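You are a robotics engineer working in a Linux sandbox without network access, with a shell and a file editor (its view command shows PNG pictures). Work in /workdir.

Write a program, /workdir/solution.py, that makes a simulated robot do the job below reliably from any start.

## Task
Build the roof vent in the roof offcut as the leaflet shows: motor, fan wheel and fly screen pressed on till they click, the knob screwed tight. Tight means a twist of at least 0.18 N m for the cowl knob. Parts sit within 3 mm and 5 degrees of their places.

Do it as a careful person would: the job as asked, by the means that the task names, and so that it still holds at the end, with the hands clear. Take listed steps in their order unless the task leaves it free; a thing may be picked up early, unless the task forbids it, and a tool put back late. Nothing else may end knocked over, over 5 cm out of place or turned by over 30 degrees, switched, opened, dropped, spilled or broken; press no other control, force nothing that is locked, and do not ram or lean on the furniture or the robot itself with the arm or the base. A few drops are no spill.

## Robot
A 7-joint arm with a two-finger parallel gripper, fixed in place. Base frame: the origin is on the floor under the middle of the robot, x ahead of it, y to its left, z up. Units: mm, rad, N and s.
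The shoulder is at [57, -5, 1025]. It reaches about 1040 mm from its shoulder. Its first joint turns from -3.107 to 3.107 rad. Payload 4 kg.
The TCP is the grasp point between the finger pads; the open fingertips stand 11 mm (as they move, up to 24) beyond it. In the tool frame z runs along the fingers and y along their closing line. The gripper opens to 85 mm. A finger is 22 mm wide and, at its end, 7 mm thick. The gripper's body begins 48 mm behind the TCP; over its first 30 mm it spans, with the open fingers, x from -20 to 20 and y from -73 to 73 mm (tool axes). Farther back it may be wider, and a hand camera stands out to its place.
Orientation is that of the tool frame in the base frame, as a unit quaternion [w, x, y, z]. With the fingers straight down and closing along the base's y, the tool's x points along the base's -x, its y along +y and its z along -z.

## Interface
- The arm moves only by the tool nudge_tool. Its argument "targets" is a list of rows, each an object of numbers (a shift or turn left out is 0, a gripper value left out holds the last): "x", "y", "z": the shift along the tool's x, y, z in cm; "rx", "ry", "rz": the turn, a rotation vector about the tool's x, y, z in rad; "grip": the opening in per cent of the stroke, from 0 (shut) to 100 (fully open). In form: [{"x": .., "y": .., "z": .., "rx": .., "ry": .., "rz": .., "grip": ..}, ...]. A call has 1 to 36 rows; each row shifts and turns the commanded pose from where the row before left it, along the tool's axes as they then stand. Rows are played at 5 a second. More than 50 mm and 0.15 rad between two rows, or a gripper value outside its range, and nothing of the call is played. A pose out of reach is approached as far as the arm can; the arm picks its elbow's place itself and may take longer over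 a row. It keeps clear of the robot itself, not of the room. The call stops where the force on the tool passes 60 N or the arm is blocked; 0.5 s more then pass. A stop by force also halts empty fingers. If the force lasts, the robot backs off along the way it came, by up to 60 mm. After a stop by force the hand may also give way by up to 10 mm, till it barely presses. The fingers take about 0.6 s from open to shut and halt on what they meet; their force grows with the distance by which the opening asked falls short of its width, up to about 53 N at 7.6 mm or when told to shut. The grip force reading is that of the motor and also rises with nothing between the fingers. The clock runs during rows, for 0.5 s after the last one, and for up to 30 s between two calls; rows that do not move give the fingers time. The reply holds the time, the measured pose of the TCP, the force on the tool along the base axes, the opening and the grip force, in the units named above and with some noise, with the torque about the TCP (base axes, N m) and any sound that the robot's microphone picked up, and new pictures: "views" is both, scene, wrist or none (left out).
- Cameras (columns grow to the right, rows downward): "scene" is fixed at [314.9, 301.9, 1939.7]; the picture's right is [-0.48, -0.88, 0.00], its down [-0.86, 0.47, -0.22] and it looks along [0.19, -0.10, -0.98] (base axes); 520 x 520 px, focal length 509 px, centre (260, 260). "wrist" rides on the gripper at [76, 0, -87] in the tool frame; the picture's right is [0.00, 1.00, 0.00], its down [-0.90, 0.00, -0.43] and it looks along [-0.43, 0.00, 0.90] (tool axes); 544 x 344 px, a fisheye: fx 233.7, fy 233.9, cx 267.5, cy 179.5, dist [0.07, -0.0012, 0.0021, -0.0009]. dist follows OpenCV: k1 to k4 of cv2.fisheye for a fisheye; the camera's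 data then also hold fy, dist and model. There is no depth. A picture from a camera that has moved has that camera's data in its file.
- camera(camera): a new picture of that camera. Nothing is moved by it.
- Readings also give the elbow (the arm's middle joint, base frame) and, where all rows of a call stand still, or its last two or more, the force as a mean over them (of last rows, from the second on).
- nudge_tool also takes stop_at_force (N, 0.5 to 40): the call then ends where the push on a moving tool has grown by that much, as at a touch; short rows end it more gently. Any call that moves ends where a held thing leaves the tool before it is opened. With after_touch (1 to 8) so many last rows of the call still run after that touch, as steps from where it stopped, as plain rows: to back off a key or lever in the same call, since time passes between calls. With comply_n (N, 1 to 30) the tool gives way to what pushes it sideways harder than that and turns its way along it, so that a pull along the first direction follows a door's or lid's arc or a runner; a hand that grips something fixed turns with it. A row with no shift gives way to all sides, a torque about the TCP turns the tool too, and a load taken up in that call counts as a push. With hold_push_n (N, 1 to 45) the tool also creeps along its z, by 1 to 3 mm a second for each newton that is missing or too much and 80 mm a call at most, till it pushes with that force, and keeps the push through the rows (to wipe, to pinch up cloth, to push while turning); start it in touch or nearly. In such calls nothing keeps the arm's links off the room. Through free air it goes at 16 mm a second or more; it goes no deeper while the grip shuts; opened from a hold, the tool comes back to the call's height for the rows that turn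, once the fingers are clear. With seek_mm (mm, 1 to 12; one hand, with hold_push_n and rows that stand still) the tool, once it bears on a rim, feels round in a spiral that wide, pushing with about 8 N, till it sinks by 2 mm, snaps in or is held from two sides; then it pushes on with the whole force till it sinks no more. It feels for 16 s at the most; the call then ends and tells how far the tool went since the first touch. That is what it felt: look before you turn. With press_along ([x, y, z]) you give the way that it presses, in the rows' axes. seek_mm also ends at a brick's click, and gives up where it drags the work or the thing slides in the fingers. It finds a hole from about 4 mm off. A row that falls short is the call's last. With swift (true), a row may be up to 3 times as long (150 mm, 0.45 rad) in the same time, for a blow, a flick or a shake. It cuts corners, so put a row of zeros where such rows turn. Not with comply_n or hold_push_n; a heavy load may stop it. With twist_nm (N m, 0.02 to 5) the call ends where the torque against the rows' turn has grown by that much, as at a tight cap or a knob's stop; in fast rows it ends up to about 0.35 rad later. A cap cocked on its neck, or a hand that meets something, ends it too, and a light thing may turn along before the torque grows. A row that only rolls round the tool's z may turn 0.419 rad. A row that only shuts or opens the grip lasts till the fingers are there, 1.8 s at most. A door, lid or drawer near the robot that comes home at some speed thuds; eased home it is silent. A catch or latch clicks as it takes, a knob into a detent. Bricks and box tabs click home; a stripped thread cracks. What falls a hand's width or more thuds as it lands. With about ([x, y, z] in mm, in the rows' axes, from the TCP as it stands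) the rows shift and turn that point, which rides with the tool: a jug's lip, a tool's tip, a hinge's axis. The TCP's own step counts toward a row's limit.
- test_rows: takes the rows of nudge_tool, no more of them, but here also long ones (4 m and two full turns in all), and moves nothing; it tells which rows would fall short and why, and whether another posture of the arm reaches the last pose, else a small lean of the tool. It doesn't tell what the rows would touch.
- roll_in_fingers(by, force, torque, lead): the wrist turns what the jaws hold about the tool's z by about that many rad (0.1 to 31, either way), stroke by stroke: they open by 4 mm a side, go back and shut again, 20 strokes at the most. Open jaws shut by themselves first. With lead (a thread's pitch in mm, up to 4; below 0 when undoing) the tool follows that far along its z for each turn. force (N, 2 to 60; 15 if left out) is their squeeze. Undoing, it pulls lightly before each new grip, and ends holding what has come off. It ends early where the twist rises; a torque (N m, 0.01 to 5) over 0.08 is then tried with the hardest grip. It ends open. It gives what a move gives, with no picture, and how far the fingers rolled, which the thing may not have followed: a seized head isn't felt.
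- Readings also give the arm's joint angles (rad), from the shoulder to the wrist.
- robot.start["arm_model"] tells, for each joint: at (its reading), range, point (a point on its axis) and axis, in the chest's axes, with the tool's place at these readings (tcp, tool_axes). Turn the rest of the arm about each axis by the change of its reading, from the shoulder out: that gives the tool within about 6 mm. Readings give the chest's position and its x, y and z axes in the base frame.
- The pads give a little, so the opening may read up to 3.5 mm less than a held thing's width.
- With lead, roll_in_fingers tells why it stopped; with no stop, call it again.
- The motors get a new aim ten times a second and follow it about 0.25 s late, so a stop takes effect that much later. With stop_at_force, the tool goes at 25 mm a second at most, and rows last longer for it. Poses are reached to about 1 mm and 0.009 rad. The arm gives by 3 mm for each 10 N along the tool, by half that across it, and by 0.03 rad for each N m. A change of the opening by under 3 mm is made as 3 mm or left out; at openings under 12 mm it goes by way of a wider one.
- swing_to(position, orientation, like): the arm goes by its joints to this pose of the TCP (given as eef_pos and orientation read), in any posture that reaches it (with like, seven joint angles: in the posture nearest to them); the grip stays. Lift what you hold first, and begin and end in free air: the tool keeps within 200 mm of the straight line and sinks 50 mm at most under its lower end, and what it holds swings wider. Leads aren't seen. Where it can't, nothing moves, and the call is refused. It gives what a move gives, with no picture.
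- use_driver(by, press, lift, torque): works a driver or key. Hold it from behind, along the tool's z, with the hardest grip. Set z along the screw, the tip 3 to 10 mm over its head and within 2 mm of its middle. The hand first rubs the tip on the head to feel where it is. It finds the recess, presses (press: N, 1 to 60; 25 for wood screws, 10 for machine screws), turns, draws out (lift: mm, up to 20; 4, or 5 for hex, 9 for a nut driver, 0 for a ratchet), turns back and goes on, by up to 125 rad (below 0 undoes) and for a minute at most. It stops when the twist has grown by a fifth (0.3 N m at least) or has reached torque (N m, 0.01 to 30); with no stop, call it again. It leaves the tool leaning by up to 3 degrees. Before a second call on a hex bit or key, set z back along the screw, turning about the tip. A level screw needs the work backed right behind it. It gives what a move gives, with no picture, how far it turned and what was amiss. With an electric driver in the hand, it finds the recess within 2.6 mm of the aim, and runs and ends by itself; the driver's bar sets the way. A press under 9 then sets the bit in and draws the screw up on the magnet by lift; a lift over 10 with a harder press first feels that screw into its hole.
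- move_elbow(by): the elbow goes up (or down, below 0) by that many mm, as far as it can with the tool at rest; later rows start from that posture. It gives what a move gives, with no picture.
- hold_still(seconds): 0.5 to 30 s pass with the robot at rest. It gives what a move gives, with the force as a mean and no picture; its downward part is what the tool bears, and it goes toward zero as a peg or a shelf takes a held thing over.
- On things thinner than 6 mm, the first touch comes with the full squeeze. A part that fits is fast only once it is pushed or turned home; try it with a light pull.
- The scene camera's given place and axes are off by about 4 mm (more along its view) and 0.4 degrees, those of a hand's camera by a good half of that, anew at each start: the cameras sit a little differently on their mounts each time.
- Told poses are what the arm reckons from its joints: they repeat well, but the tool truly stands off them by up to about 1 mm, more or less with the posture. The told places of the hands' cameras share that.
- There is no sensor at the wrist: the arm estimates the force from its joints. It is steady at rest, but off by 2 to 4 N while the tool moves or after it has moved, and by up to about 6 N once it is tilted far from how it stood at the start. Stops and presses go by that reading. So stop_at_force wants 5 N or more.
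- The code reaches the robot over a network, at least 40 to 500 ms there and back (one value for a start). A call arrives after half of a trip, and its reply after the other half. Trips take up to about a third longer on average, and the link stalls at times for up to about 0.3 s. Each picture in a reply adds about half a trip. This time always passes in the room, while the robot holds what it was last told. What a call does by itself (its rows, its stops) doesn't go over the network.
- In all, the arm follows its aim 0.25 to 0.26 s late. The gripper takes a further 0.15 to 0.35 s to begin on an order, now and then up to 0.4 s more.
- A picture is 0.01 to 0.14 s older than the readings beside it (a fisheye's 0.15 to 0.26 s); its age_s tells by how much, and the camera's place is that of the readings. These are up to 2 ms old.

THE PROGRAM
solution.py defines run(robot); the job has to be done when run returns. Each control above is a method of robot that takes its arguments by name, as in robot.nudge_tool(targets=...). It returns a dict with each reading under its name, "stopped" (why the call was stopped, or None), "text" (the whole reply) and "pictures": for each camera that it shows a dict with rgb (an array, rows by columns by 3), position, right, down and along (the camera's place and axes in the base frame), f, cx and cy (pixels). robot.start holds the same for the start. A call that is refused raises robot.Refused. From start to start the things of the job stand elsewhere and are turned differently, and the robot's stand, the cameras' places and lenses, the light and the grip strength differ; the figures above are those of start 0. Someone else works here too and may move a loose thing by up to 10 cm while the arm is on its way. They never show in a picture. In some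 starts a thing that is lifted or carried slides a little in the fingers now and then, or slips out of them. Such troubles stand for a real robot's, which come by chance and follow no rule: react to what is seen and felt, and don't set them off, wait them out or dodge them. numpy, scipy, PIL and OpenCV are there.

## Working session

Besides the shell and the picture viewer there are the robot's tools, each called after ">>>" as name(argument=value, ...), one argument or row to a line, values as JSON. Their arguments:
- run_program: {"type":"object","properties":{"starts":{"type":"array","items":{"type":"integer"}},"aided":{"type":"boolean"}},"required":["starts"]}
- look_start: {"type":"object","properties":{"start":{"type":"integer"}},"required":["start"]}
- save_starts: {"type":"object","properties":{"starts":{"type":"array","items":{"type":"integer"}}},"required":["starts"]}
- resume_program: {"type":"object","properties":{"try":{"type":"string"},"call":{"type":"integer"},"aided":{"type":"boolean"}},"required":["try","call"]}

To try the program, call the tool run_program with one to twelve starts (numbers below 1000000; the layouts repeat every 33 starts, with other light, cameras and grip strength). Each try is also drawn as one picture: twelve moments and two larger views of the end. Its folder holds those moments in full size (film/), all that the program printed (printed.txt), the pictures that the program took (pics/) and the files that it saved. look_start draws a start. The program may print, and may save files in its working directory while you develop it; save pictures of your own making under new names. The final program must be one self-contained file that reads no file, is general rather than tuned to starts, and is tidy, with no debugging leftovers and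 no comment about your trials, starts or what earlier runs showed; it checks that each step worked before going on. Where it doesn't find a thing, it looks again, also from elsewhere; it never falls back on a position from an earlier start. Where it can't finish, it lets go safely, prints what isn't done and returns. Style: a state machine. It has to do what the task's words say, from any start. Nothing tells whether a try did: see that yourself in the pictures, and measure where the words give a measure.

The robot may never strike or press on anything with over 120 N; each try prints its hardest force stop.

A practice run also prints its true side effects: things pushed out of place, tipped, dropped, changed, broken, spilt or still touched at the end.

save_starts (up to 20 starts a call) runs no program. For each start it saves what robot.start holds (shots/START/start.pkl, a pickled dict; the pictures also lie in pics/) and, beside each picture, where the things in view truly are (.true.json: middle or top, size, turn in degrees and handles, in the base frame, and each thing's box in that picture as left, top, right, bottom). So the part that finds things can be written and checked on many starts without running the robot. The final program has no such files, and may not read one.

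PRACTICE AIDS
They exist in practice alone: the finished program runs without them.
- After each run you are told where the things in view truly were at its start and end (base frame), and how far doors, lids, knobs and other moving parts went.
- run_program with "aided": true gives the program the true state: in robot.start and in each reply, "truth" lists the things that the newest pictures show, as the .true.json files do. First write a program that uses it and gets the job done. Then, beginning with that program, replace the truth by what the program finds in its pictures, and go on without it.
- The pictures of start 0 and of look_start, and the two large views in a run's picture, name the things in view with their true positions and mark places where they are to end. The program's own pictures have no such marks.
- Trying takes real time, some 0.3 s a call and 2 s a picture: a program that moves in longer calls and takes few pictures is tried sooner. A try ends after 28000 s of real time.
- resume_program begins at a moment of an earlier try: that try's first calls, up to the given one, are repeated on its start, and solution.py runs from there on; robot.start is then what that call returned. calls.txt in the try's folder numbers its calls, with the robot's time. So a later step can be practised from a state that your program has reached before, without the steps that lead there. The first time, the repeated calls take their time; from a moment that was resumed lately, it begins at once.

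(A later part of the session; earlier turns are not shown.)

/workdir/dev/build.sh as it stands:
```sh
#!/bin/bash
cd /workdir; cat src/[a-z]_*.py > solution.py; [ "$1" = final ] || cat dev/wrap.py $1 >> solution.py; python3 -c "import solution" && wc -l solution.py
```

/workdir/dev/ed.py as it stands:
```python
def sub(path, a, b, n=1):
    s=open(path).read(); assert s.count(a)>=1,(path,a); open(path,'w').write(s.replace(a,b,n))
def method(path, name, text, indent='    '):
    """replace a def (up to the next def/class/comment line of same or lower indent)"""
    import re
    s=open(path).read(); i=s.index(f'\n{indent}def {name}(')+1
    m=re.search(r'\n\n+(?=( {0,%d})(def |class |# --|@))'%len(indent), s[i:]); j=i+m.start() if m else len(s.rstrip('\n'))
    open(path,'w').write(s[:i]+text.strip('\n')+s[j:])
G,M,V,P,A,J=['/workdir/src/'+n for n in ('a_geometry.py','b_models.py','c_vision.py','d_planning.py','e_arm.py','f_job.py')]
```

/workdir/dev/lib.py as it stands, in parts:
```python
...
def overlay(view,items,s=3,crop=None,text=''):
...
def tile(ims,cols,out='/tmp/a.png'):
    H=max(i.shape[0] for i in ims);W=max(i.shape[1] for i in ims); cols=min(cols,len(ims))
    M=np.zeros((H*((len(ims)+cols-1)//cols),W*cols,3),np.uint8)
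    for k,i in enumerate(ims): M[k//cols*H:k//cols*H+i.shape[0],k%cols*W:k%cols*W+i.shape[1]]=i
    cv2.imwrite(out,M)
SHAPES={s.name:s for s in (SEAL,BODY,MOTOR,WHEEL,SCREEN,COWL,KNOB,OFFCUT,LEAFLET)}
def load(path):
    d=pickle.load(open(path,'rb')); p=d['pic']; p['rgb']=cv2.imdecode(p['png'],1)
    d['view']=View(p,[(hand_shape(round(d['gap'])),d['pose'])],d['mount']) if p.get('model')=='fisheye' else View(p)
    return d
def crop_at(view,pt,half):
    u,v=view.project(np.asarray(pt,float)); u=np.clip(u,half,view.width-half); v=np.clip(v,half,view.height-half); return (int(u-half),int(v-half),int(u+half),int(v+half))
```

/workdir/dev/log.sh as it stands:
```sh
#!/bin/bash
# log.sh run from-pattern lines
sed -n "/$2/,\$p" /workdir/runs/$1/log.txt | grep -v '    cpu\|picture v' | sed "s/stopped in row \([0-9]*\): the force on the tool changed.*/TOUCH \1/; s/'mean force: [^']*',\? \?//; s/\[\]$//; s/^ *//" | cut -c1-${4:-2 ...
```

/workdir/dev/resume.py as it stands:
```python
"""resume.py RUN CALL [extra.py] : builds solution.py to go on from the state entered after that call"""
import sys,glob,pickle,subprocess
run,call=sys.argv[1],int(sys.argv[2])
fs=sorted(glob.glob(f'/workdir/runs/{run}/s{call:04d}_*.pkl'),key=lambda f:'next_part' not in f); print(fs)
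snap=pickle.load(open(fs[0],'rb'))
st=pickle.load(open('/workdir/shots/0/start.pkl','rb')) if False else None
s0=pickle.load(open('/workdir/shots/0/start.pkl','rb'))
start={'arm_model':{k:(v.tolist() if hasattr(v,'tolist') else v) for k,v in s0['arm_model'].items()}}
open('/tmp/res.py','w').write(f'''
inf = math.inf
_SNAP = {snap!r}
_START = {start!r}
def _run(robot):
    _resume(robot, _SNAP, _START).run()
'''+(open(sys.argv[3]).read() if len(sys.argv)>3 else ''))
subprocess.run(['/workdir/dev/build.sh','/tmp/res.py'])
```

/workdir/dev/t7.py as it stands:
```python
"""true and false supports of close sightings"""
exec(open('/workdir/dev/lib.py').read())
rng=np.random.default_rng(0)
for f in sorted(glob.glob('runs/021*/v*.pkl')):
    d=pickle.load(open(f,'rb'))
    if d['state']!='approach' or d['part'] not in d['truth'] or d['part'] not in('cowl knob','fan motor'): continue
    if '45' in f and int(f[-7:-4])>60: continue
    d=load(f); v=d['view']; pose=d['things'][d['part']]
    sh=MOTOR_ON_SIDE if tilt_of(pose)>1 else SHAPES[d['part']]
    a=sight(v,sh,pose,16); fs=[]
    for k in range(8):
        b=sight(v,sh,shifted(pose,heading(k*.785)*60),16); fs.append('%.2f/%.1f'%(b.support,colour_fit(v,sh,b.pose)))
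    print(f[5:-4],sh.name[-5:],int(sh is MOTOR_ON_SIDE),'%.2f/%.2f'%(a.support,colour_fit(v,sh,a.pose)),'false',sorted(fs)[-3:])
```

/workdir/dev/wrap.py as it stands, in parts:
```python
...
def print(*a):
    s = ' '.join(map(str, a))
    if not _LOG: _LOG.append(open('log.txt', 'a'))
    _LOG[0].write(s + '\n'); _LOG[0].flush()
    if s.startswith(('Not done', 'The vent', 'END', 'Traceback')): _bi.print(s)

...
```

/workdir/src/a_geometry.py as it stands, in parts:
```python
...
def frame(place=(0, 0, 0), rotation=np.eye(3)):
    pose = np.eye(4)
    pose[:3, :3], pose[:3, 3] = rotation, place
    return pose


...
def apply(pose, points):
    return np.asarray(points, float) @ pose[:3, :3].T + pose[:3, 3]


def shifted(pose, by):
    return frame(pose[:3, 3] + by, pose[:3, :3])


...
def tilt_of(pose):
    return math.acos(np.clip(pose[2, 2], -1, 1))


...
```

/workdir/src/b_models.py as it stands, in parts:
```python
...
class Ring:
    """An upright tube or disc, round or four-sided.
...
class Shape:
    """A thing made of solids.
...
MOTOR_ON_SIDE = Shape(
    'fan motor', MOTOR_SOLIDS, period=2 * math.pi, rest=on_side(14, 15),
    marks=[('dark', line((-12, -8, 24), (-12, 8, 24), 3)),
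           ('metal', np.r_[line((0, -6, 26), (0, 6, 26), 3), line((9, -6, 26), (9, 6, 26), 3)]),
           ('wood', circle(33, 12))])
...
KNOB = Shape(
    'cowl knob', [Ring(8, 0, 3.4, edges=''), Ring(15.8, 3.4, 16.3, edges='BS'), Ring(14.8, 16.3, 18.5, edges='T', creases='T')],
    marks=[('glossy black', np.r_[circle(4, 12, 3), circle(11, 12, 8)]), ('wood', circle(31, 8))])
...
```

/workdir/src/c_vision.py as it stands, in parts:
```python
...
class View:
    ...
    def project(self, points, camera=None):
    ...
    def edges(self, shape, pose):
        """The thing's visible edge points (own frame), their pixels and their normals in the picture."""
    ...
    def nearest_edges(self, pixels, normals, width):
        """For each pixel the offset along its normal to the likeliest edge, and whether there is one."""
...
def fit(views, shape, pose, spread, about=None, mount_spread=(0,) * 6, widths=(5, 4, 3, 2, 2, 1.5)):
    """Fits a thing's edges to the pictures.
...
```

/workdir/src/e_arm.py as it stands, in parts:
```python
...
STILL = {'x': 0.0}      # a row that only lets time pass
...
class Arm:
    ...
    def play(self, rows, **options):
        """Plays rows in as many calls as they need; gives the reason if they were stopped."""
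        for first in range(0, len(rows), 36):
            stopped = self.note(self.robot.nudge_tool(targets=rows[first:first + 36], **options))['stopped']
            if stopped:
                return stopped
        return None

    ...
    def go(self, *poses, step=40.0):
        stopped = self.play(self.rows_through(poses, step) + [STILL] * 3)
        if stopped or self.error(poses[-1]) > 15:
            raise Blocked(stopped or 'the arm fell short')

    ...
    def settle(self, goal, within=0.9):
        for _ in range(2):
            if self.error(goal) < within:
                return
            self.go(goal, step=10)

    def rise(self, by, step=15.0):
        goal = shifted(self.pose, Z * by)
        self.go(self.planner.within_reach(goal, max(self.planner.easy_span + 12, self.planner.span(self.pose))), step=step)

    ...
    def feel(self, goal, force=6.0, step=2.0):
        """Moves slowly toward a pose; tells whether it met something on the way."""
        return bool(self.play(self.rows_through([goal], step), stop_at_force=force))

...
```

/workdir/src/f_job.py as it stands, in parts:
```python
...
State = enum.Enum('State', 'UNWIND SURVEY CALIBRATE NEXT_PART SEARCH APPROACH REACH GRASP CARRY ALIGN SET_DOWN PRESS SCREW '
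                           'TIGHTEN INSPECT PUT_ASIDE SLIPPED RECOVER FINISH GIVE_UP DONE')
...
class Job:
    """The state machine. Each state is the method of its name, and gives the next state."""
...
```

```bash
cd /workdir; dev/log.sh 022_start109 '== approach cowl knob' 48 260; echo; dev/log.sh 022_start108 '== press fly screen' 22 230
```

```text
== approach cowl knob t374 call 240
[241] t376 nudge 1 g54  p[665.9, 149.7, 1045.8] F[0.0, -0.6, -1.5] gap 54.1 q[0.3, 0.8, 0.2, 0.6, -0.1, 1.7, 0.1]  
[242] t380 nudge 22  p[527.6, -230.8, 947.9] F[0.2, -1.7, -1.2] gap 54.1 q[-0.3, 0.6, 0.3, 1.4, -0.2, 1.2, 0.2]  
fit cowl knob sup 0.90/62 c[ 521.3 -226.2  859.3] yaw 0.0 tilt 0.0 | true [522.0, -226.0, 859.0] yaw 157.0 tilt 0 err [-0.7 -0.2  0.3]
plan pick [ 521. -226.  876.] lean 0.00 span 538 q[-0.5  0.6  0.   1.5 -0.   1.  -0.1]
plan put [ 665.  150. 1019.] lean 0.00 span 693 q[ 0.2  0.8  0.   0.7 -0.   1.6  0. ]
== reach cowl knob t380 call 243
[244] t383 nudge 8  p[520.7, -226.8, 902.7] F[0.2, 1.4, 0.2] gap 54.1 q[-0.2, 0.6, 0.4, 1.5, -0.2, 1.1, 0.1]  
fit cowl knob sup 0.89/62 c[ 521.8 -226.   859.3] yaw 0.0 tilt 0.0 | true [522.0, -226.0, 859.0] yaw 157.0 tilt 0 err [-0.2  0.   0.3]
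[246] t385 nudge 4  p[521.8, -226.1, 899.9] F[0.1, 0.7, -0.1] gap 54.1 q[-0.2, 0.6, 0.4, 1.5, -0.2, 1.1, 0.1]  
[247] t386 nudge 5 {'stop_at_force': 9} p[522.1, -225.9, 876.8] F[-0.7, 0.2, -0.3] gap 54.1 q[-0.3, 0.7, 0.3, 1.5, -0.2, 1.0, 0.1]  
fit cowl knob sup 0.69/62 c[ 521.7 -226.1  859.3] yaw 0.0 tilt 0.0 | true [522.0, -226.0, 859.0] yaw 157.0 tilt 0 err [-0.3 -0.1  0.3]
== grasp cowl knob t386 call 248
[249] t388 nudge 4  p[521.9, -226.1, 876.0] F[-0.5, 0.2, -0.9] gap 54.1 q[-0.2, 0.7, 0.3, 1.5, -0.2, 1.0, 0.1]  
[250] t390 nudge 1 g0  p[521.9, -226.0, 876.1] F[-0.4, 0.1, -0.8] gap 31.7 q[-0.2, 0.7, 0.3, 1.5, -0.2, 1.0, 0.1]  
[251] t391 nudge 6  p[521.6, -225.8, 896.7] F[-0.9, 0.1, -0.9] gap 31.7 q[-0.2, 0.6, 0.3, 1.5, -0.2, 1.1, 0.1]  
fit cowl knob sup 0.65/49 c[ 521.  -226.   879.9] yaw 0.0 tilt 0.0 | true [522.0, -226.0, 880.0] yaw 157.0 tilt 0 err [-1.   0.  -0.1]
fit cowl knob sup 0.84/49 c[ 520.  -225.4  877.8] yaw 0.0 tilt 0.8 | true [522.0, -226.0, 880.0] yaw 157.0 tilt 0 err [-2.   0.6 -2.2]
fit cowl knob sup 0.84/49 c[ 519.7 -225.3  877.3] yaw 0.0 tilt 0.7 | true [522.0, -226.0, 880.0] yaw 157.0 tilt 0 err [-2.3  0.7 -2.7]
== carry cowl knob t391 call 252
[253] t397 nudge 23  p[666.4, 150.2, 1038.4] F[-0.7, 0.0, -1.1] gap 31.7 q[0.3, 0.9, 0.1, 0.6, -0.1, 1.7, 0.1]  
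== align cowl knob t397 call 253
fit roof offcut sup 1.00/38 c[665.  149.6 870.2] yaw -0.1 tilt 0.0 | true [665.0, 150.0, 870.0] yaw -90.0 tilt 0 err [-0.  -0.4  0.2]
fit cowl knob sup 0.86/49 c[ 664.4  149.3 1019.6] yaw 44.7 tilt 0.3 | true [666.0, 150.0, 1022.0] yaw -158.0 tilt 1 err [-1.6 -0.7 -2.4]
fit cowl knob sup 0.86/49 c[ 664.4  149.3 1019.6] yaw 44.7 tilt 0.7 | true [666.0, 150.0, 1022.0] yaw -158.0 tilt 1 err [-1.6 -0.7 -2.4]
fit cowl knob sup 0.84/49 c[ 664.1  149.3 1019.1] yaw 44.7 tilt 1.0 | true [666.0, 150.0, 1022.0] yaw -158.0 tilt 1 err [-1.9 -0.7 -2.9]
[255] t399 nudge 5  p[667.1, 150.5, 1031.7] F[-2.5, -1.4, -1.0] gap 31.7 q[0.3, 0.9, 0.1, 0.6, -0.1, 1.7, 0.1]  
fit roof offcut sup 1.00/37 c[664.9 149.5 870.6] yaw -0.1 tilt 0.0 | true [665.0, 150.0, 870.0] yaw -90.0 tilt 0 err [-0.1 -0.5  0.6]
fit cowl knob sup 0.83/48 c[ 665.2  149.5 1012.9] yaw 44.7 tilt 0.3 | true [667.0, 150.0, 1015.0] yaw -158.0 tilt 1 err [-1.8 -0.5 -2.1]
fit cowl knob sup 0.83/48 c[ 664.9  149.4 1012.5] yaw 44.7 tilt 0.8 | true [667.0, 150.0, 1015.0] yaw -158.0 tilt 1 err [-2.1 -0.6 -2.5]
fit cowl knob sup 0.79/52 c[ 664.4  149.5 1011.7] yaw 44.7 tilt 8.2 | true [667.0, 150.0, 1015.0] yaw -158.0 tilt 1 err [-2.6 -0.5 -3.3]
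[257] t401 nudge 4  p[667.0, 150.5, 1029.1] F[-1.3, -1.6, -0.9] gap 31.7 q[0.3, 0.9, 0.1, 0.6, -0.1, 1.7, 0.1]  
== set_down cowl knob t401 call 257
[258] t403 nudge 8 {'stop_at_force': 6} p[667.8, 150.9, 1023.6] F[-0.8, -2.4, 0.3] gap 31.4 q[0.3, 0.9, 0.1, 0.6, -0.1, 1.7, 0.1] TOUCH 6
[259] t404 nudge 1 g44  p[667.8, 151.0, 1023.6] F[-0.6, -2.1, -0.1] gap 44.6 q[0.3, 0.9, 0.1, 0.6, -0.1, 1.7, 0.1]  ['heard: thud']
== screw cowl knob t404 call 259
[260] t407 nudge 7  p[668.3, 150.4, 1023.5] F[-0.6, -1.1, 1.5] T-0.13 gap 44.6 q[0.1, 0.9, -0.7, 0.6, 0.5, 1.7, 2.4]  ['heard: thud']
[261] t409 nudge 5  p[664.7, 150.0, 1013.2] F[-0.7, 0.6, -0.5] T-0.09 gap 44.6 q[0.0, 0.9, -0.7, 0.7, 0.5, 1.7, 2.4]  
[262] t410 nudge 1 g29  p[664.7, 150.0, 1013.1] F[-0.8, 0.7, -0.5] T-0.08 gap 29.0 q[0.0, 0.9, -0.7, 0.7, 0.5, 1.7, 2.4]  
[263] t416 nudge 14 {'twist_nm': 0.3} p[664.7, 149.4, 1011.4] F[-1.1, -0.5, -0.8] T-0.12 gap 29.0 q[0.5, 0.9, 0.7, 0.7, -0.6, 1.7, -2.4]  
[264] t418 nudge 1 g42  p[664.5, 149.6, 1011.6] F[-0.9, 0.0, -0.5] T-0.11 gap 42.2 q[0.5, 0.9, 0.7, 0.7, -0.5, 1.7, -2.4]  
== screw cowl knob t418 call 264
[265] t423 nudge 14  p[665.1, 149.4, 1011.4] F[-0.5, -0.4, 0.6] T-0.06 gap 42.2 q[0.0, 0.9, -0.7, 0.7, 0.6, 1.7, 2.4]  
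[266] t424 nudge 4  p[664.7, 150.2, 1013.5] F[-0.4, -0.5, 0.5] T-0.12 gap 42.2 q[0.0, 0.9, -0.7, 0.7, 0.6, 1.7, 2.4]  
[267] t426 nudge 1 g29  p[664.7, 150.2, 1013.6] F[-0.1, -0.5, 0.6] T-0.11 gap 29.0 q[0.0, 0.9, -0.7, 0.7, 0.6, 1.7, 2.4]  
[268] t434 nudge 13 {'twist_nm': 0.3} p[665.2, 149.7, 1010.9] F[-0.6, -0.5, -0.3] T0.03 gap 29.0 q[0.5, 0.9, 0.7, 0.7, -0.6, 1.7, -2.4]  
[269] t435 nudge 1 g42  p[665.2, 149.6, 1010.9] F[-0.8, -0.4, -0.1] T0.03 gap 42.2 q[0.5, 0.9, 0.7, 0.7, -0.6, 1.7, -2.4]  
== screw cowl knob t435 call 269

== press fly screen t369 call 204
[205] t370 nudge 1 g34  p[664.8, 150.1, 1030.5] F[-0.2, -2.0, 0.3] gap 35.6 q[0.4, 0.8, 0.5, 0.7, -0.4, 1.7, 0.0]  
[206] t372 nudge 9  p[665.8, 149.5, 986.1] F[-0.9, 0.3, -0.2] gap 35.6 q[0.4, 0.9, 0.5, 0.8, -0.4, 1.6, 0.1]  
[207] t374 nudge 4  p[665.0, 150.2, 984.4] F[0.1, -2.4, 1.5] gap 35.6 q[0.4, 0.9, 0.5, 0.8, -0.4, 1.6, 0.1]  
[208] t376 nudge 7 {'stop_at_force': 6.0} p[665.3, 151.7, 979.6] F[-1.2, 0.2, 2.7] gap 30.8 q[0.4, 0.8, 0.5, 0.8, -0.4, 1.5, 0.1] TOUCH 7
[209] t377 nudge 1  p[665.1, 150.2, 978.9] F[0.3, -1.8, 5.9] gap 34.0 q[0.4, 0.8, 0.5, 0.8, -0.4, 1.5, 0.1]  
[210] t378 nudge 1  p[665.3, 150.4, 978.8] F[-1.4, -2.7, 8.9] gap 34.0 q[0.4, 0.8, 0.5, 0.8, -0.4, 1.5, 0.1]  
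[211] t379 nudge 1  p[665.6, 150.1, 978.6] F[-1.3, -2.1, 12.5] gap 34.3 q[0.4, 0.8, 0.5, 0.8, -0.4, 1.5, 0.1]  
[212] t380 nudge 1  p[666.1, 149.8, 978.7] F[-2.2, -2.2, 16.4] gap 34.8 q[0.4, 0.8, 0.5, 0.8, -0.4, 1.5, 0.1]  
[213] t381 nudge 1  p[666.1, 149.9, 978.6] F[-2.0, -2.6, 19.8] gap 34.8 q[0.4, 0.8, 0.5, 0.9, -0.4, 1.5, 0.1]  
[214] t382 nudge 1  p[665.5, 150.4, 977.8] F[-2.0, -3.3, 23.5] gap 32.4 q[0.4, 0.8, 0.5, 0.9, -0.4, 1.5, 0.1]  ['heard: snap']
[215] t384 nudge 4  p[665.7, 150.1, 978.5] F[0.1, -2.0, 3.1] gap 30.0 q[0.4, 0.8, 0.5, 0.8, -0.4, 1.5, 0.1]  
[216] t385 nudge 7  p[664.7, 150.1, 1007.0] F[-0.5, -0.9, 0.4] gap 34.0 q[0.4, 0.8, 0.5, 0.7, -0.4, 1.6, 0.1] stopped in row 3: the held thing left the tool; the commanded pose is now the measured one ['stopped in row 3: the held 
fly screen: stopped in row 3: the held thing left the tool; the commanded pose is now the measured one
== recover fly screen t385 call 216
[217] t386 nudge 1 g46  p[664.6, 150.1, 1006.9] F[-0.5, -0.8, 0.4] gap 45.9 q[0.4, 0.8, 0.5, 0.7, -0.4, 1.6, 0.1]  
[218] t388 nudge 6  p[665.0, 150.1, 1046.5] F[0.8, -1.2, 1.1] gap 45.9 q[0.4, 0.8, 0.5, 0.6, -0.4, 1.7, 0.0]  
== approach fly screen t388 call 218
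[219] t389 nudge 1 g46  p[665.0, 150.0, 1046.6] F[0.8, -1.2, 1.1] gap 45.9 q[0.4, 0.8, 0.5, 0.6, -0.4, 1.7, 0.0]  
[220] t391 nudge 7  p[665.1, 150.1, 1078.9] F[0.3, -3.7, 1.1] gap 45.9 q[0.3, 0.9, 0.5, 0.4, -0.4, 1.9, 0.1]  
fit fly screen sup 0.79/82 c[665.8 149.5 963.2] yaw 22.6 tilt 0.1 | true [665.0, 150.0, 962.0] yaw 75.0 tilt 0 err [ 0.8 -0.5  1.2]
plan pick [663. 149. 983.] lean 0.15 span 634 q[ 0.3  0.7  0.   1.1  0.   1.2 -0.1]
```

```bash
cd /workdir; dev/log.sh 022_start108 '== recover fly screen' 45 150 | tail -36 | grep -v "^fit\|^plan"; grep -n "picture v" runs/022_start109/log.txt | sed -n '63,70p' | tr '\n' ' '; cat > dev/zoom.py <<'EOF'
"""zoom.py cols half run:n[:t] ... : crops round the part, believed pose (or true place with :t)"""
exec(open('/workdir/dev/lib.py').read())
ims=[]
for a in sys.argv[3:]:
    run,n,*r=a.split(':'); d=load(f'/workdir/runs/{run}/v{int(n):03d}.pkl'); v=d['view']; k=d['part']
    pose=d['pose']@d['held'] if d['held'] is not None else d['things'][k]
    sh=MOTOR_ON_SIDE if k=='fan motor' and tilt_of(pose)>1 else SHAPES[k]; h=int(sys.argv[2])
    ims.append(overlay(v,[] if r==['n'] else [(sh,pose)],220/h,crop_at(v,apply(pose,Z*10),h),text=f"{a} {d['state']}"))
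tile(ims,int(sys.argv[1]))
EOF
grep -A14 "== grasp cowl knob" runs/022_start109/log.txt | grep picture
```

```text
== reach fly screen t391 call 221
[222] t394 nudge 8  p[663.0, 149.3, 1032.9] F[-0.9, -2.2, 1.6] gap 45.9 q[0.5, 0.7, 0.5, 1.0, -0.3, 1.4, 0.1]  
[224] t396 nudge 4  p[663.0, 149.2, 1028.1] F[-1.9, -2.9, 0.7] gap 45.9 q[0.5, 0.7, 0.5, 1.0, -0.3, 1.4, 0.1]  
[225] t398 nudge 9 {'stop_at_force': 9} p[663.1, 150.1, 983.6] F[-0.3, -3.4, 0.3] gap 45.9 q[0.5, 0.7, 0.5, 1.1, -0.3, 1.3, 0.1]  
== grasp fly screen t398 call 226
[227] t400 nudge 4  p[663.4, 148.4, 984.0] F[0.0, -1.6, -1.0] gap 45.9 q[0.5, 0.7, 0.5, 1.1, -0.4, 1.3, 0.1]  
[228] t402 nudge 4  p[662.8, 149.1, 983.2] F[-1.9, -1.2, 0.1] gap 45.9 q[0.5, 0.7, 0.5, 1.1, -0.3, 1.3, 0.1]  
[229] t404 nudge 1 g0  p[662.7, 149.3, 983.2] F[-2.3, -0.7, 0.6] gap 24.0 q[0.5, 0.7, 0.5, 1.1, -0.3, 1.3, 0.1]  
[230] t406 nudge 6  p[663.1, 148.7, 1003.2] F[-0.5, -2.3, -3.0] gap 24.0 q[0.5, 0.7, 0.5, 1.0, -0.3, 1.3, 0.1]  
== carry fly screen t406 call 231
[232] t408 nudge 6  p[662.9, 149.4, 1009.2] F[1.3, -2.2, -2.7] gap 24.0 q[0.5, 0.7, 0.5, 1.0, -0.3, 1.3, 0.1]  
== align fly screen t408 call 232
[234] t411 nudge 6  p[662.3, 148.8, 998.5] F[-0.2, -0.6, -0.6] gap 24.0 q[0.5, 0.7, 0.5, 1.1, -0.3, 1.3, 0.1]  
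[236] t413 nudge 4  p[662.6, 148.6, 996.4] F[-1.7, -1.5, -2.3] gap 24.0 q[0.5, 0.7, 0.5, 1.1, -0.3, 1.3, 0.1]  
== set_down fly screen t413 call 236
[237] t416 nudge 10 {'stop_at_force': 6} p[662.7, 149.5, 983.2] F[-1.4, -1.5, -1.2] gap 24.0 q[0.5, 0.7, 0.5, 1.1, -0.3, 1.2, 0.1] TOUCH 10
[238] t417 nudge 1 g36  p[662.9, 149.5, 983.6] F[-1.3, -2.6, 0.7] gap 35.6 q[0.5, 0.7, 0.5, 1.1, -0.3, 1.2, 0.1]  
[239] t419 nudge 7  p[662.2, 148.6, 1031.6] F[-0.4, -0.7, 0.2] gap 35.6 q[0.5, 0.7, 0.5, 1.0, -0.3, 1.4, 0.1]  
== inspect fly screen t419 call 239
[240] t420 nudge 1 g60  p[662.1, 148.6, 1031.9] F[-0.1, -0.2, 0.0] gap 60.8 q[0.5, 0.7, 0.5, 1.0, -0.3, 1.4, 0.1]  
[241] t423 nudge 7  p[666.3, 149.8, 1057.3] F[-0.5, -0.7, 0.6] gap 60.8 q[0.3, 0.9, 0.4, 0.5, -0.3, 1.8, 0.1]  
== next_part fly screen t423 call 242
== approach vent cowl t423 call 242
[243] t424 nudge 1 g50  p[666.5, 149.8, 1057.1] F[1.7, -0.5, 1.7] gap 49.7 q[0.3, 0.9, 0.4, 0.5, -0.3, 1.8, 0.1]  
519:      [252] picture v063 wrist 528:      [254] picture v064 wrist 534:      [256] picture v065 wrist 653:      [341] picture v066 wrist 662:      [344] picture v067 wrist 672:      [347] picture v068 wrist 673:      [348] picture v069 scene 675:      [350] picture v070 wrist       [252] picture v063 wrist
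      [254] picture v064 wrist
```

```bash
cd /workdir; python3 - <<'EOF'
exec(open('/workdir/dev/lib.py').read())
ims=[]
for run in ('022_start109','022_start110','022_start103','022_start106'):
    for f in sorted(glob.glob(f'runs/{run}/v*.pkl')):
        d=pickle.load(open(f,'rb'))
        if d['state']=='grasp' and d['part']=='cowl knob':
            d=load(f); v=d['view']; pose=d['pose']@d['held']; print(f, d['truth']['cowl knob'])
            c=crop_at(v,apply(pose,Z*10),50)
            ims+= [overlay(v,[],4,c,run),overlay(v,[(KNOB,pose)],4,c)]
tile(ims[::2]+ims[1::2],4)
EOF
```

```text
runs/022_start109/v063.pkl {'name': 'cowl knob', 'centre': [522.0, -226.0, 880.0], 'size': [32.0, 32.0, 19.0], 'yaw': 157.0, 'tilt': 0, 'foot_top_z': [870.0, 889.0]}
runs/022_start110/v063.pkl {'name': 'cowl knob', 'centre': [487.0, -81.0, 880.0], 'size': [32.0, 32.0, 19.0], 'yaw': -20.0, 'tilt': 0, 'foot_top_z': [871.0, 890.0]}
runs/022_start103/v063.pkl {'name': 'cowl knob', 'centre': [529.0, -147.0, 880.0], 'size': [32.0, 32.0, 19.0], 'yaw': 69.0, 'tilt': 0, 'foot_top_z': [870.0, 889.0]}
runs/022_start106/v066.pkl {'name': 'cowl knob', 'centre': [408.0, -211.0, 880.0], 'size': [32.0, 32.0, 19.0], 'yaw': -132.0, 'tilt': 0, 'foot_top_z': [870.0, 889.0]}
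```

View /tmp/a.png

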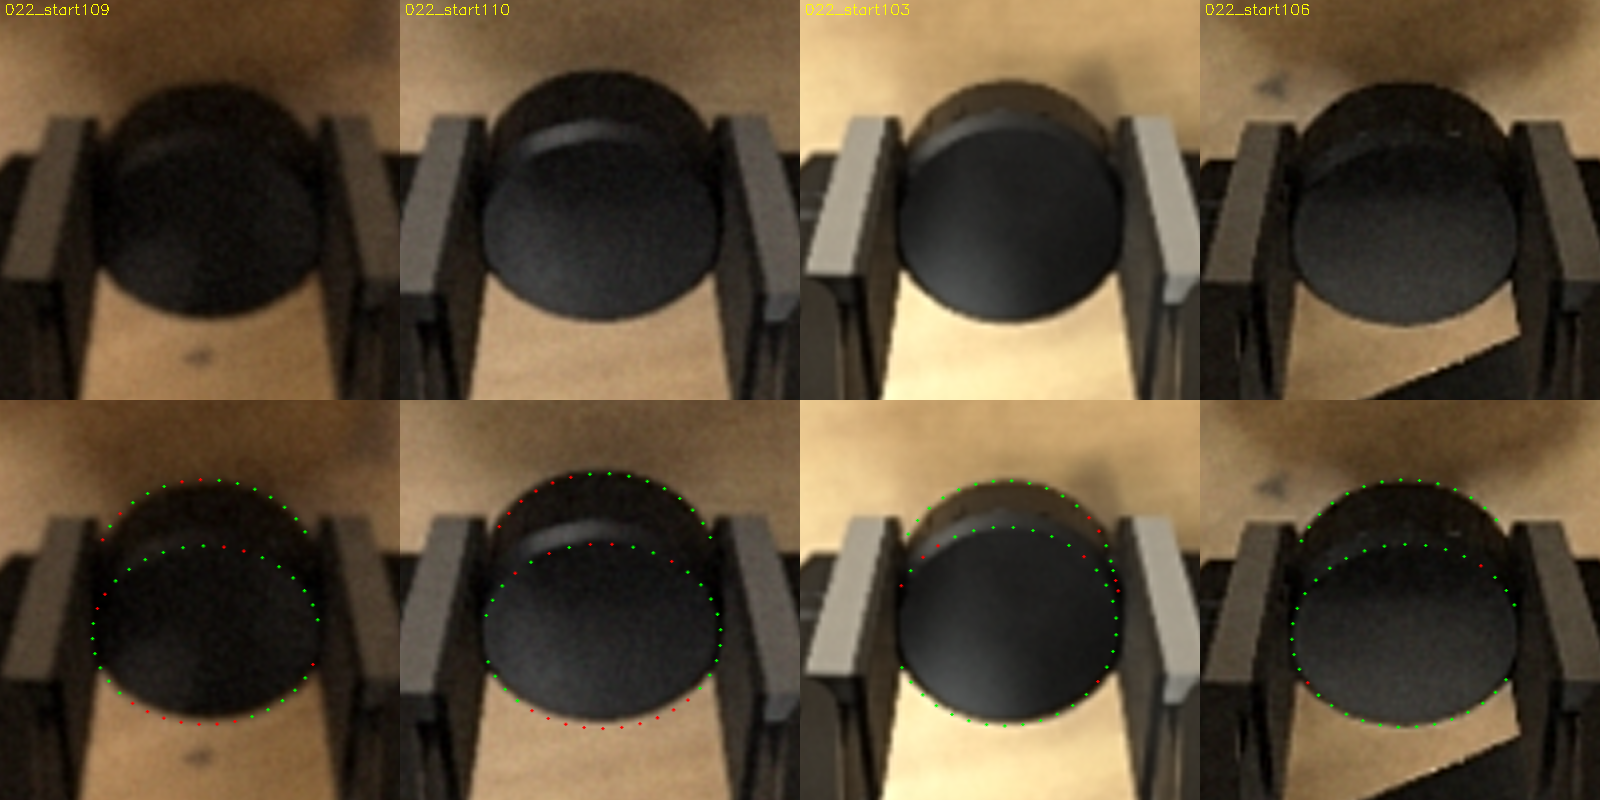

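```bash
cd /workdir; cat > dev/ex9.py <<'EOF'
def _sd(self):
    arm, part = self.arm, self.part
    start = arm.pose.copy(); down = (-arm.pose[2, :3]).tolist()
    def trial(at):
        arm.go(at, step=10); arm.settle(at)
        arm.feel(shifted(at, -Z * 18), 6)
        arm.play([STILL] * 5, hold_push_n=10, seek_mm=4, press_along=down)
        arm.play([STILL] * 5, hold_push_n=2, press_along=down)
        p = arm.pose.copy(); arm.rise(start[2, 3] - p[2, 3], 4); return p
    p = trial(start)
    mid = frame(np.r_[p[:2, 3], start[2, 3]], start[:3, :3])
    for off in ((0, 0), (0, 1.2), (-2.2, 0), (0, -3.2), (5, 5)):
        print('OFFSET', off); trial(shifted(mid, np.r_[off, 0]))
    print('THREAD')
    arm.go(mid, step=10); arm.feel(shifted(mid, -Z * 18), 6)
    for k in range(3):
        z = arm.pose[2, 3]
        arm.play([{'rz': 0.4}] * 2, hold_push_n=4, press_along=down)
        hit = arm.feel(shifted(arm.pose, Z * 6), 6); print('pull', hit)
        arm.feel(shifted(arm.pose, -Z * 9), 5)
    return State.DONE
Job.set_down = _sd
EOF
python3 dev/resume.py 022_start109 257 dev/ex9.py
cat > dev/t8.py <<'EOF'
exec(open('/workdir/dev/lib.py').read())
from scipy.optimize import least_squares
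K=lambda p: Shape('k',[Ring(p[0],p[1],16.3,edges='BS'),Ring(p[2],16.3,p[3],edges='T')])
obs=[]
p0=np.array([15.8,3.4,14.8,18.5])
for f in sorted(glob.glob('runs/02[12]*/v*.pkl')):
    d=pickle.load(open(f,'rb'))
    if d['part']!='cowl knob' or d['state'] not in('reach','grasp') or 'cowl knob' not in d['truth']: continue
    d=load(f); v=d['view']
    if d['state']=='reach': base=d['things']['cowl knob']
    else: base=d['pose']@d['held']
    s=fit([v],K(p0),base,(1,1,0,0,0,0),widths=(4,3,2))
    pts,px,n=v.edges(K(p0),s.pose); o,ok=v.nearest_edges(px,n,2.5)
    if ok.sum()>15: obs.append((v,s.pose,pts[ok],(px+n*o[:,None])[ok],n[ok]))
print(len(obs))
def res(p,ret=False):
    out=[]
    for v,pose,pts,px,n in obs:
        r=np.hypot(pts[:,0],pts[:,1]); top=r<15.3; q=pts.copy()
        q[:,:2]*=(np.where(top,p[2],p[0])/r)[:,None]; q[:,2]=np.where(top,p[3],np.where(pts[:,2]<3.5,p[1],pts[:,2]))
        m=lambda s:((v.project(apply(pose,q)+s)-px)*n).sum(1)
        m0=m(0); Jx=np.c_[m(X)-m0,m(Y)-m0]; w=np.ones(len(m0))
        for _ in range(3): s=np.linalg.lstsq(Jx*w[:,None],-m0*w,rcond=None)[0]; e=m0+Jx@s; w=1/np.sqrt(1+(e/.5)**2)
        out.append(e)
    return np.r_[np.concatenate(out),(p-p0)*2]
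print('before',np.median(abs(res(p0))))
s=least_squares(res,p0,loss='cauchy',f_scale=.5,diff_step=1e-2); print(s.x,np.median(abs(s.fun)))
EOF
python3 dev/t8.py
```

```text
1550 solution.py
['/workdir/runs/022_start109/s0257_set_down.pkl']
48
before 0.38316725871868546
[16.28  3.47 16.07 15.84] 0.1972630831181601
```

>>> resume_program(
  try="022_start109",
  call=257,
  aided=true,
)

```text
start 109: the program ran to its end; ended at 533 s after 45 calls; force stops 0; side effects: vent knob is still touched; picture: runs/023_start109/film.png
truly, at the start (base frame, mm): square seal middle [503.0, 429.0, 854.0], turned -106.0 degrees; vent body middle [706.0, 508.0, 876.0], turned 53.0 degrees; vent cowl middle [681.0, -109.0, 870.0], turned -79.0 degrees; fan motor middle [487.0, 23.0, 864.0], turned 12.0 degrees; fan wheel middle [476.0, 130.0, 861.0], turned -170.0 degrees; fly screen middle [487.0, -94.0, 886.0], turned -131.0 degrees; cowl knob middle [522.0, -226.0, 859.0], turned 157.0 degrees
truly, at the end (base frame, mm): vent body middle [664.0, 151.0, 908.0], turned 0.0 degrees; vent cowl middle [664.0, 150.0, 967.0], turned -58.0 degrees; cowl knob middle [668.0, 151.0, 1008.0], turned 70.0 degrees; roof offcut middle [665.0, 150.0, 870.0], turned -90.0 degrees; vent leaflet middle [899.0, 150.0, 983.0], turned -90.0 degrees
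Not done (no progress): cowl knob.
END t 532.8 calls 302 pictures 0
```

```bash
cd /workdir; grep -v "nudge [0-9]*  p" runs/023_start109/log.txt | sed "s/q\[[^]]*\]//; s/'mean force: [^']*',\? \?//; s/stopped in row \([0-9]*\): the force on the tool changed.*/TOUCH \1/; s/^ *//" | cut -c1-330
```

```text
[259] t404 nudge 9 {'stop_at_force': 6} p[666.9, 150.5, 1022.9] F[-1.4, -0.9, -0.8] gap 31.4  TOUCH 7
[260] t422 nudge 5 {'hold_push_n': 10, 'seek_mm': 4} p[667.9, 150.8, 1019.7] F[-8.1, 2.4, 8.9] gap 31.4   ['the tool went since the first touch: [1.0, 0.5, -3.1]']
[261] t423 nudge 5 {'hold_push_n': 2} p[668.6, 150.8, 1020.4] F[-5.2, 2.5, 1.6] gap 31.4   []
OFFSET (0, 0)
[264] t428 nudge 10 {'stop_at_force': 6} p[669.0, 150.8, 1024.0] F[-0.6, 0.1, 0.0] gap 31.4  TOUCH 6
[265] t445 nudge 5 {'hold_push_n': 10, 'seek_mm': 4} p[665.3, 149.6, 1018.9] F[2.0, 1.5, 7.5] gap 31.4   ['the tool went since the first touch: [-3.2, -1.1, -4.7]']
[266] t447 nudge 5 {'hold_push_n': 2} p[665.2, 149.7, 1018.9] F[1.7, 1.5, 1.3] gap 31.4   []
OFFSET (0, 1.2)
[269] t452 nudge 9 {'stop_at_force': 6} p[668.0, 152.2, 1024.1] F[-1.1, -1.7, -0.7] gap 31.4  TOUCH 6
[270] t456 nudge 5 {'hold_push_n': 10, 'seek_mm': 4} p[665.5, 151.1, 1018.6] F[-1.3, -1.1, -1.3] gap 31.4  stopped in row 5: it sank and bears again, or is held from two sides; the commanded pose is now the measured one ['the tool went since the first touch: [-2.5, -1.0, -5.2]', 'stopped in row 5: it sank and bears again, or is 
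[271] t458 nudge 5 {'hold_push_n': 2} p[665.5, 151.1, 1018.6] F[-0.9, -1.1, 2.2] gap 31.4   []
OFFSET (-2.2, 0)
[276] t466 nudge 10 {'stop_at_force': 6} p[666.0, 150.6, 1022.5] F[-1.3, 0.6, -1.5] gap 31.4  TOUCH 7
[277] t483 nudge 5 {'hold_push_n': 10, 'seek_mm': 4} p[665.3, 151.2, 1018.9] F[-1.4, -5.8, 8.1] gap 31.4   ['the tool went since the first touch: [-1.0, 0.4, -3.8]']
[278] t485 nudge 5 {'hold_push_n': 2} p[665.5, 151.4, 1018.9] F[-2.3, -5.3, 1.9] gap 31.4   []
OFFSET (0, -3.2)
[281] t490 nudge 10 {'stop_at_force': 6} p[668.5, 147.6, 1023.8] F[-1.8, -0.2, 0.2] gap 31.4  TOUCH 7
[282] t497 nudge 5 {'hold_push_n': 10, 'seek_mm': 4} p[665.2, 151.4, 1018.8] F[-2.1, -0.7, -0.7] gap 31.4  stopped in row 5: it sank and bears again, or is held from two sides; the commanded pose is now the measured one ['the tool went since the first touch: [-3.4, 3.9, -5.2]', 'stopped in row 5: it sank and bears again, or is h
[283] t499 nudge 5 {'hold_push_n': 2} p[665.2, 151.4, 1018.7] F[-2.1, -0.8, 1.6] gap 31.4   []
OFFSET (5, 5)
[288] t507 nudge 10 {'stop_at_force': 6} p[674.0, 155.9, 1023.7] F[-1.5, -0.9, -1.0] gap 31.4  TOUCH 7
[289] t512 nudge 5 {'hold_push_n': 10, 'seek_mm': 4} p[674.5, 159.5, 1018.4] F[-2.0, -0.3, 0.3] gap 31.4  stopped in row 5: it sank and bears again, or is held from two sides; the commanded pose is now the measured one ['the tool went since the first touch: [0.7, 3.9, -5.3]', 'stopped in row 5: it sank and bears again, or is hel
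[290] t513 nudge 5 {'hold_push_n': 2} p[674.5, 159.6, 1018.4] F[-1.2, -0.2, 1.9] gap 31.4   []
THREAD
[293] t519 nudge 10 {'stop_at_force': 6} p[668.2, 150.9, 1023.6] F[-0.8, -1.4, -1.0] gap 31.4  TOUCH 7
[294] t520 nudge 2 {'hold_push_n': 4} p[668.4, 150.8, 1023.7] F[-0.6, -2.5, 3.6] gap 31.4   
[295] t522 nudge 3 {'stop_at_force': 6} p[668.1, 150.9, 1027.2] F[-0.9, -1.2, -0.5] gap 31.4   
pull False
[296] t523 nudge 5 {'stop_at_force': 5} p[668.4, 151.1, 1023.4] F[-0.9, -0.4, 0.6] gap 31.4  TOUCH 5
[297] t525 nudge 2 {'hold_push_n': 4} p[668.4, 150.9, 1023.3] F[-0.4, -1.7, 4.8] gap 31.4   
[298] t526 nudge 3 {'stop_at_force': 6} p[668.4, 151.7, 1025.3] F[-1.0, -1.2, -0.2] gap 31.4   
pull False
[299] t528 nudge 5 {'stop_at_force': 5} p[668.0, 151.5, 1023.5] F[-1.2, -1.2, 0.8] gap 31.4  TOUCH 5
[300] t530 nudge 2 {'hold_push_n': 4} p[668.3, 150.6, 1023.5] F[1.2, -2.1, 3.7] gap 31.4   
[301] t531 nudge 3 {'stop_at_force': 6} p[668.4, 151.1, 1027.7] F[-0.3, -0.7, -0.3] gap 31.4   
pull False
[302] t533 nudge 5 {'stop_at_force': 5} p[668.4, 151.2, 1023.4] F[0.2, 0.0, 1.3] gap 31.4  TOUCH 5
Not done (no progress): cowl knob.
END t 532.8 calls 302 pictures 0
```

```bash
cd /workdir; python3 - <<'EOF'
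exec(open('/workdir/dev/ed.py').read())
sub(M,"[Ring(8, 0, 3.4, edges=''), Ring(15.8, 3.4, 16.3, edges='BS'), Ring(14.8, 16.3, 18.5, edges='T', creases='T')]","[Ring(8, 0, 3.5, edges=''), Ring(16.15, 3.5, 16), Ring(12, 16, 18.5, edges='')]")
EOF
python3 dev/t7.py | grep knob
cat > dev/t9.py <<'EOF'
"""set-down statistics: last align error relative to the offcut, seeks"""
import re,sys,glob,numpy as np,collections
R=collections.defaultdict(list)
for f in sorted(glob.glob(f'/workdir/runs/{sys.argv[1]}*/log.txt')):
    blocks=re.split(r'\n(?=== )',open(f).read())
    for a,b in zip(blocks,blocks[1:]):
        if b.startswith('== set_down'):
            name=' '.join(b.split()[2:4])
            zs=re.findall(r"stop_at_force.*? p\[([^]]*)\]",b)
            R[name].append(f.split('start')[1][:-8]+('S' if 'seek_mm' in b else '')+('2' if len(zs)>1 else '')+':'+str(a.count('picture v')))
for k,v in R.items(): print(k,' '.join(v))
EOF
python3 dev/t9.py 022; grep -h "sup" runs/022*/log.txt | grep -v "offcut" | awk '{n=$2" "$3; split($5,a,"/"); s[n]+=a[1]; c[n]++} END{for(k in s) print k, s[k]/c[k], c[k]}'; python3 - <<'EOF'
import pickle
for n in (11,12,13):
    d=pickle.load(open(f'/workdir/runs/022_start100/v{n:03d}.pkl','rb')); print(d['state'],d['truth'].get('square seal'))
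d=pickle.load(open(f'/workdir/runs/022_start101/v003.pkl','rb')); print(d['truth'].get('fan motor'))
EOF
```

```text
021_start14/v057  knob 0 1.00/0.63 false ['0.19/0.0', '0.21/0.0', '0.21/0.0']
021_start15/v104  knob 0 0.90/0.63 false ['0.24/0.0', '0.27/0.0', '0.33/0.1']
021_start2/v057  knob 0 1.00/0.61 false ['0.15/0.0', '0.17/0.0', '0.29/0.0']
021_start26/v054  knob 0 1.00/0.73 false ['0.25/0.0', '0.25/0.0', '0.30/0.0']
021_start45/v056  knob 0 0.88/0.60 false ['0.29/0.1', '0.36/0.0', '0.38/0.1']
021_start45/v059  knob 0 0.92/0.60 false ['0.31/0.0', '0.31/0.0', '0.40/0.3']
021_start50/v070  knob 0 1.00/1.00 false ['0.25/0.2', '0.29/0.0', '0.31/0.0']
square seal 101:2 102:2 103:2 104:2 105:2 106:2 107:2 108:2 109:2 110:2 111:2
vent body 1012:2 102:2 103:2 104:2 1052:2 106:2 107:2 108:2 109:2 110:2 1112:2
fan motor 1012:2 102:2 103:2 104:2 105:2 106:2 107:2 108:2 109:2 110:2 111:2
fan wheel 1012:2 102:2 103:2 104:2 105:2 106:2 107:2 108:2 109:2 110:2 111:2
fly screen 101:2 102:2 103:2 104:2 105:2 106:2 107:2 108:2 108:2 109:2 110:2 111:2
vent cowl 101:2 102:2 103:2 104:2 105:2 106:2 107:2 108:2 109:2 110:2 111:2
cowl knob 1012:2 102:2 103S2:2 104:2 105:2 106:2 107:2 108:2 109:2 110:2 111:2
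vent cowl 0.978636 88
fly screen 0.885536 112
square seal 0.940286 105
cowl knob 0.742782 133
fan wheel 0.908333 126
vent body 0.871284 109
fan motor 0.792232 336
grasp {'name': 'square seal', 'centre': [356.0, 554.0, 874.0], 'size': [138.0, 138.0, 8.0], 'yaw': 105.0, 'tilt': 0, 'foot_top_z': [870.0, 878.0]}
approach {'name': 'square seal', 'centre': [501.0, 274.0, 894.0], 'size': [138.0, 138.0, 8.0], 'yaw': 14.0, 'tilt': 0, 'foot_top_z': [890.0, 898.0]}
search {'name': 'square seal', 'centre': [501.0, 274.0, 894.0], 'size': [138.0, 138.0, 8.0], 'yaw': 14.0, 'tilt': 0, 'foot_top_z': [890.0, 898.0]}
{'name': 'fan motor', 'centre': [481.0, 43.0, 864.0], 'size': [28.0, 28.0, 42.0], 'yaw': 73.0, 'tilt': 90, 'foot_top_z': [850.0, 878.0]}
```

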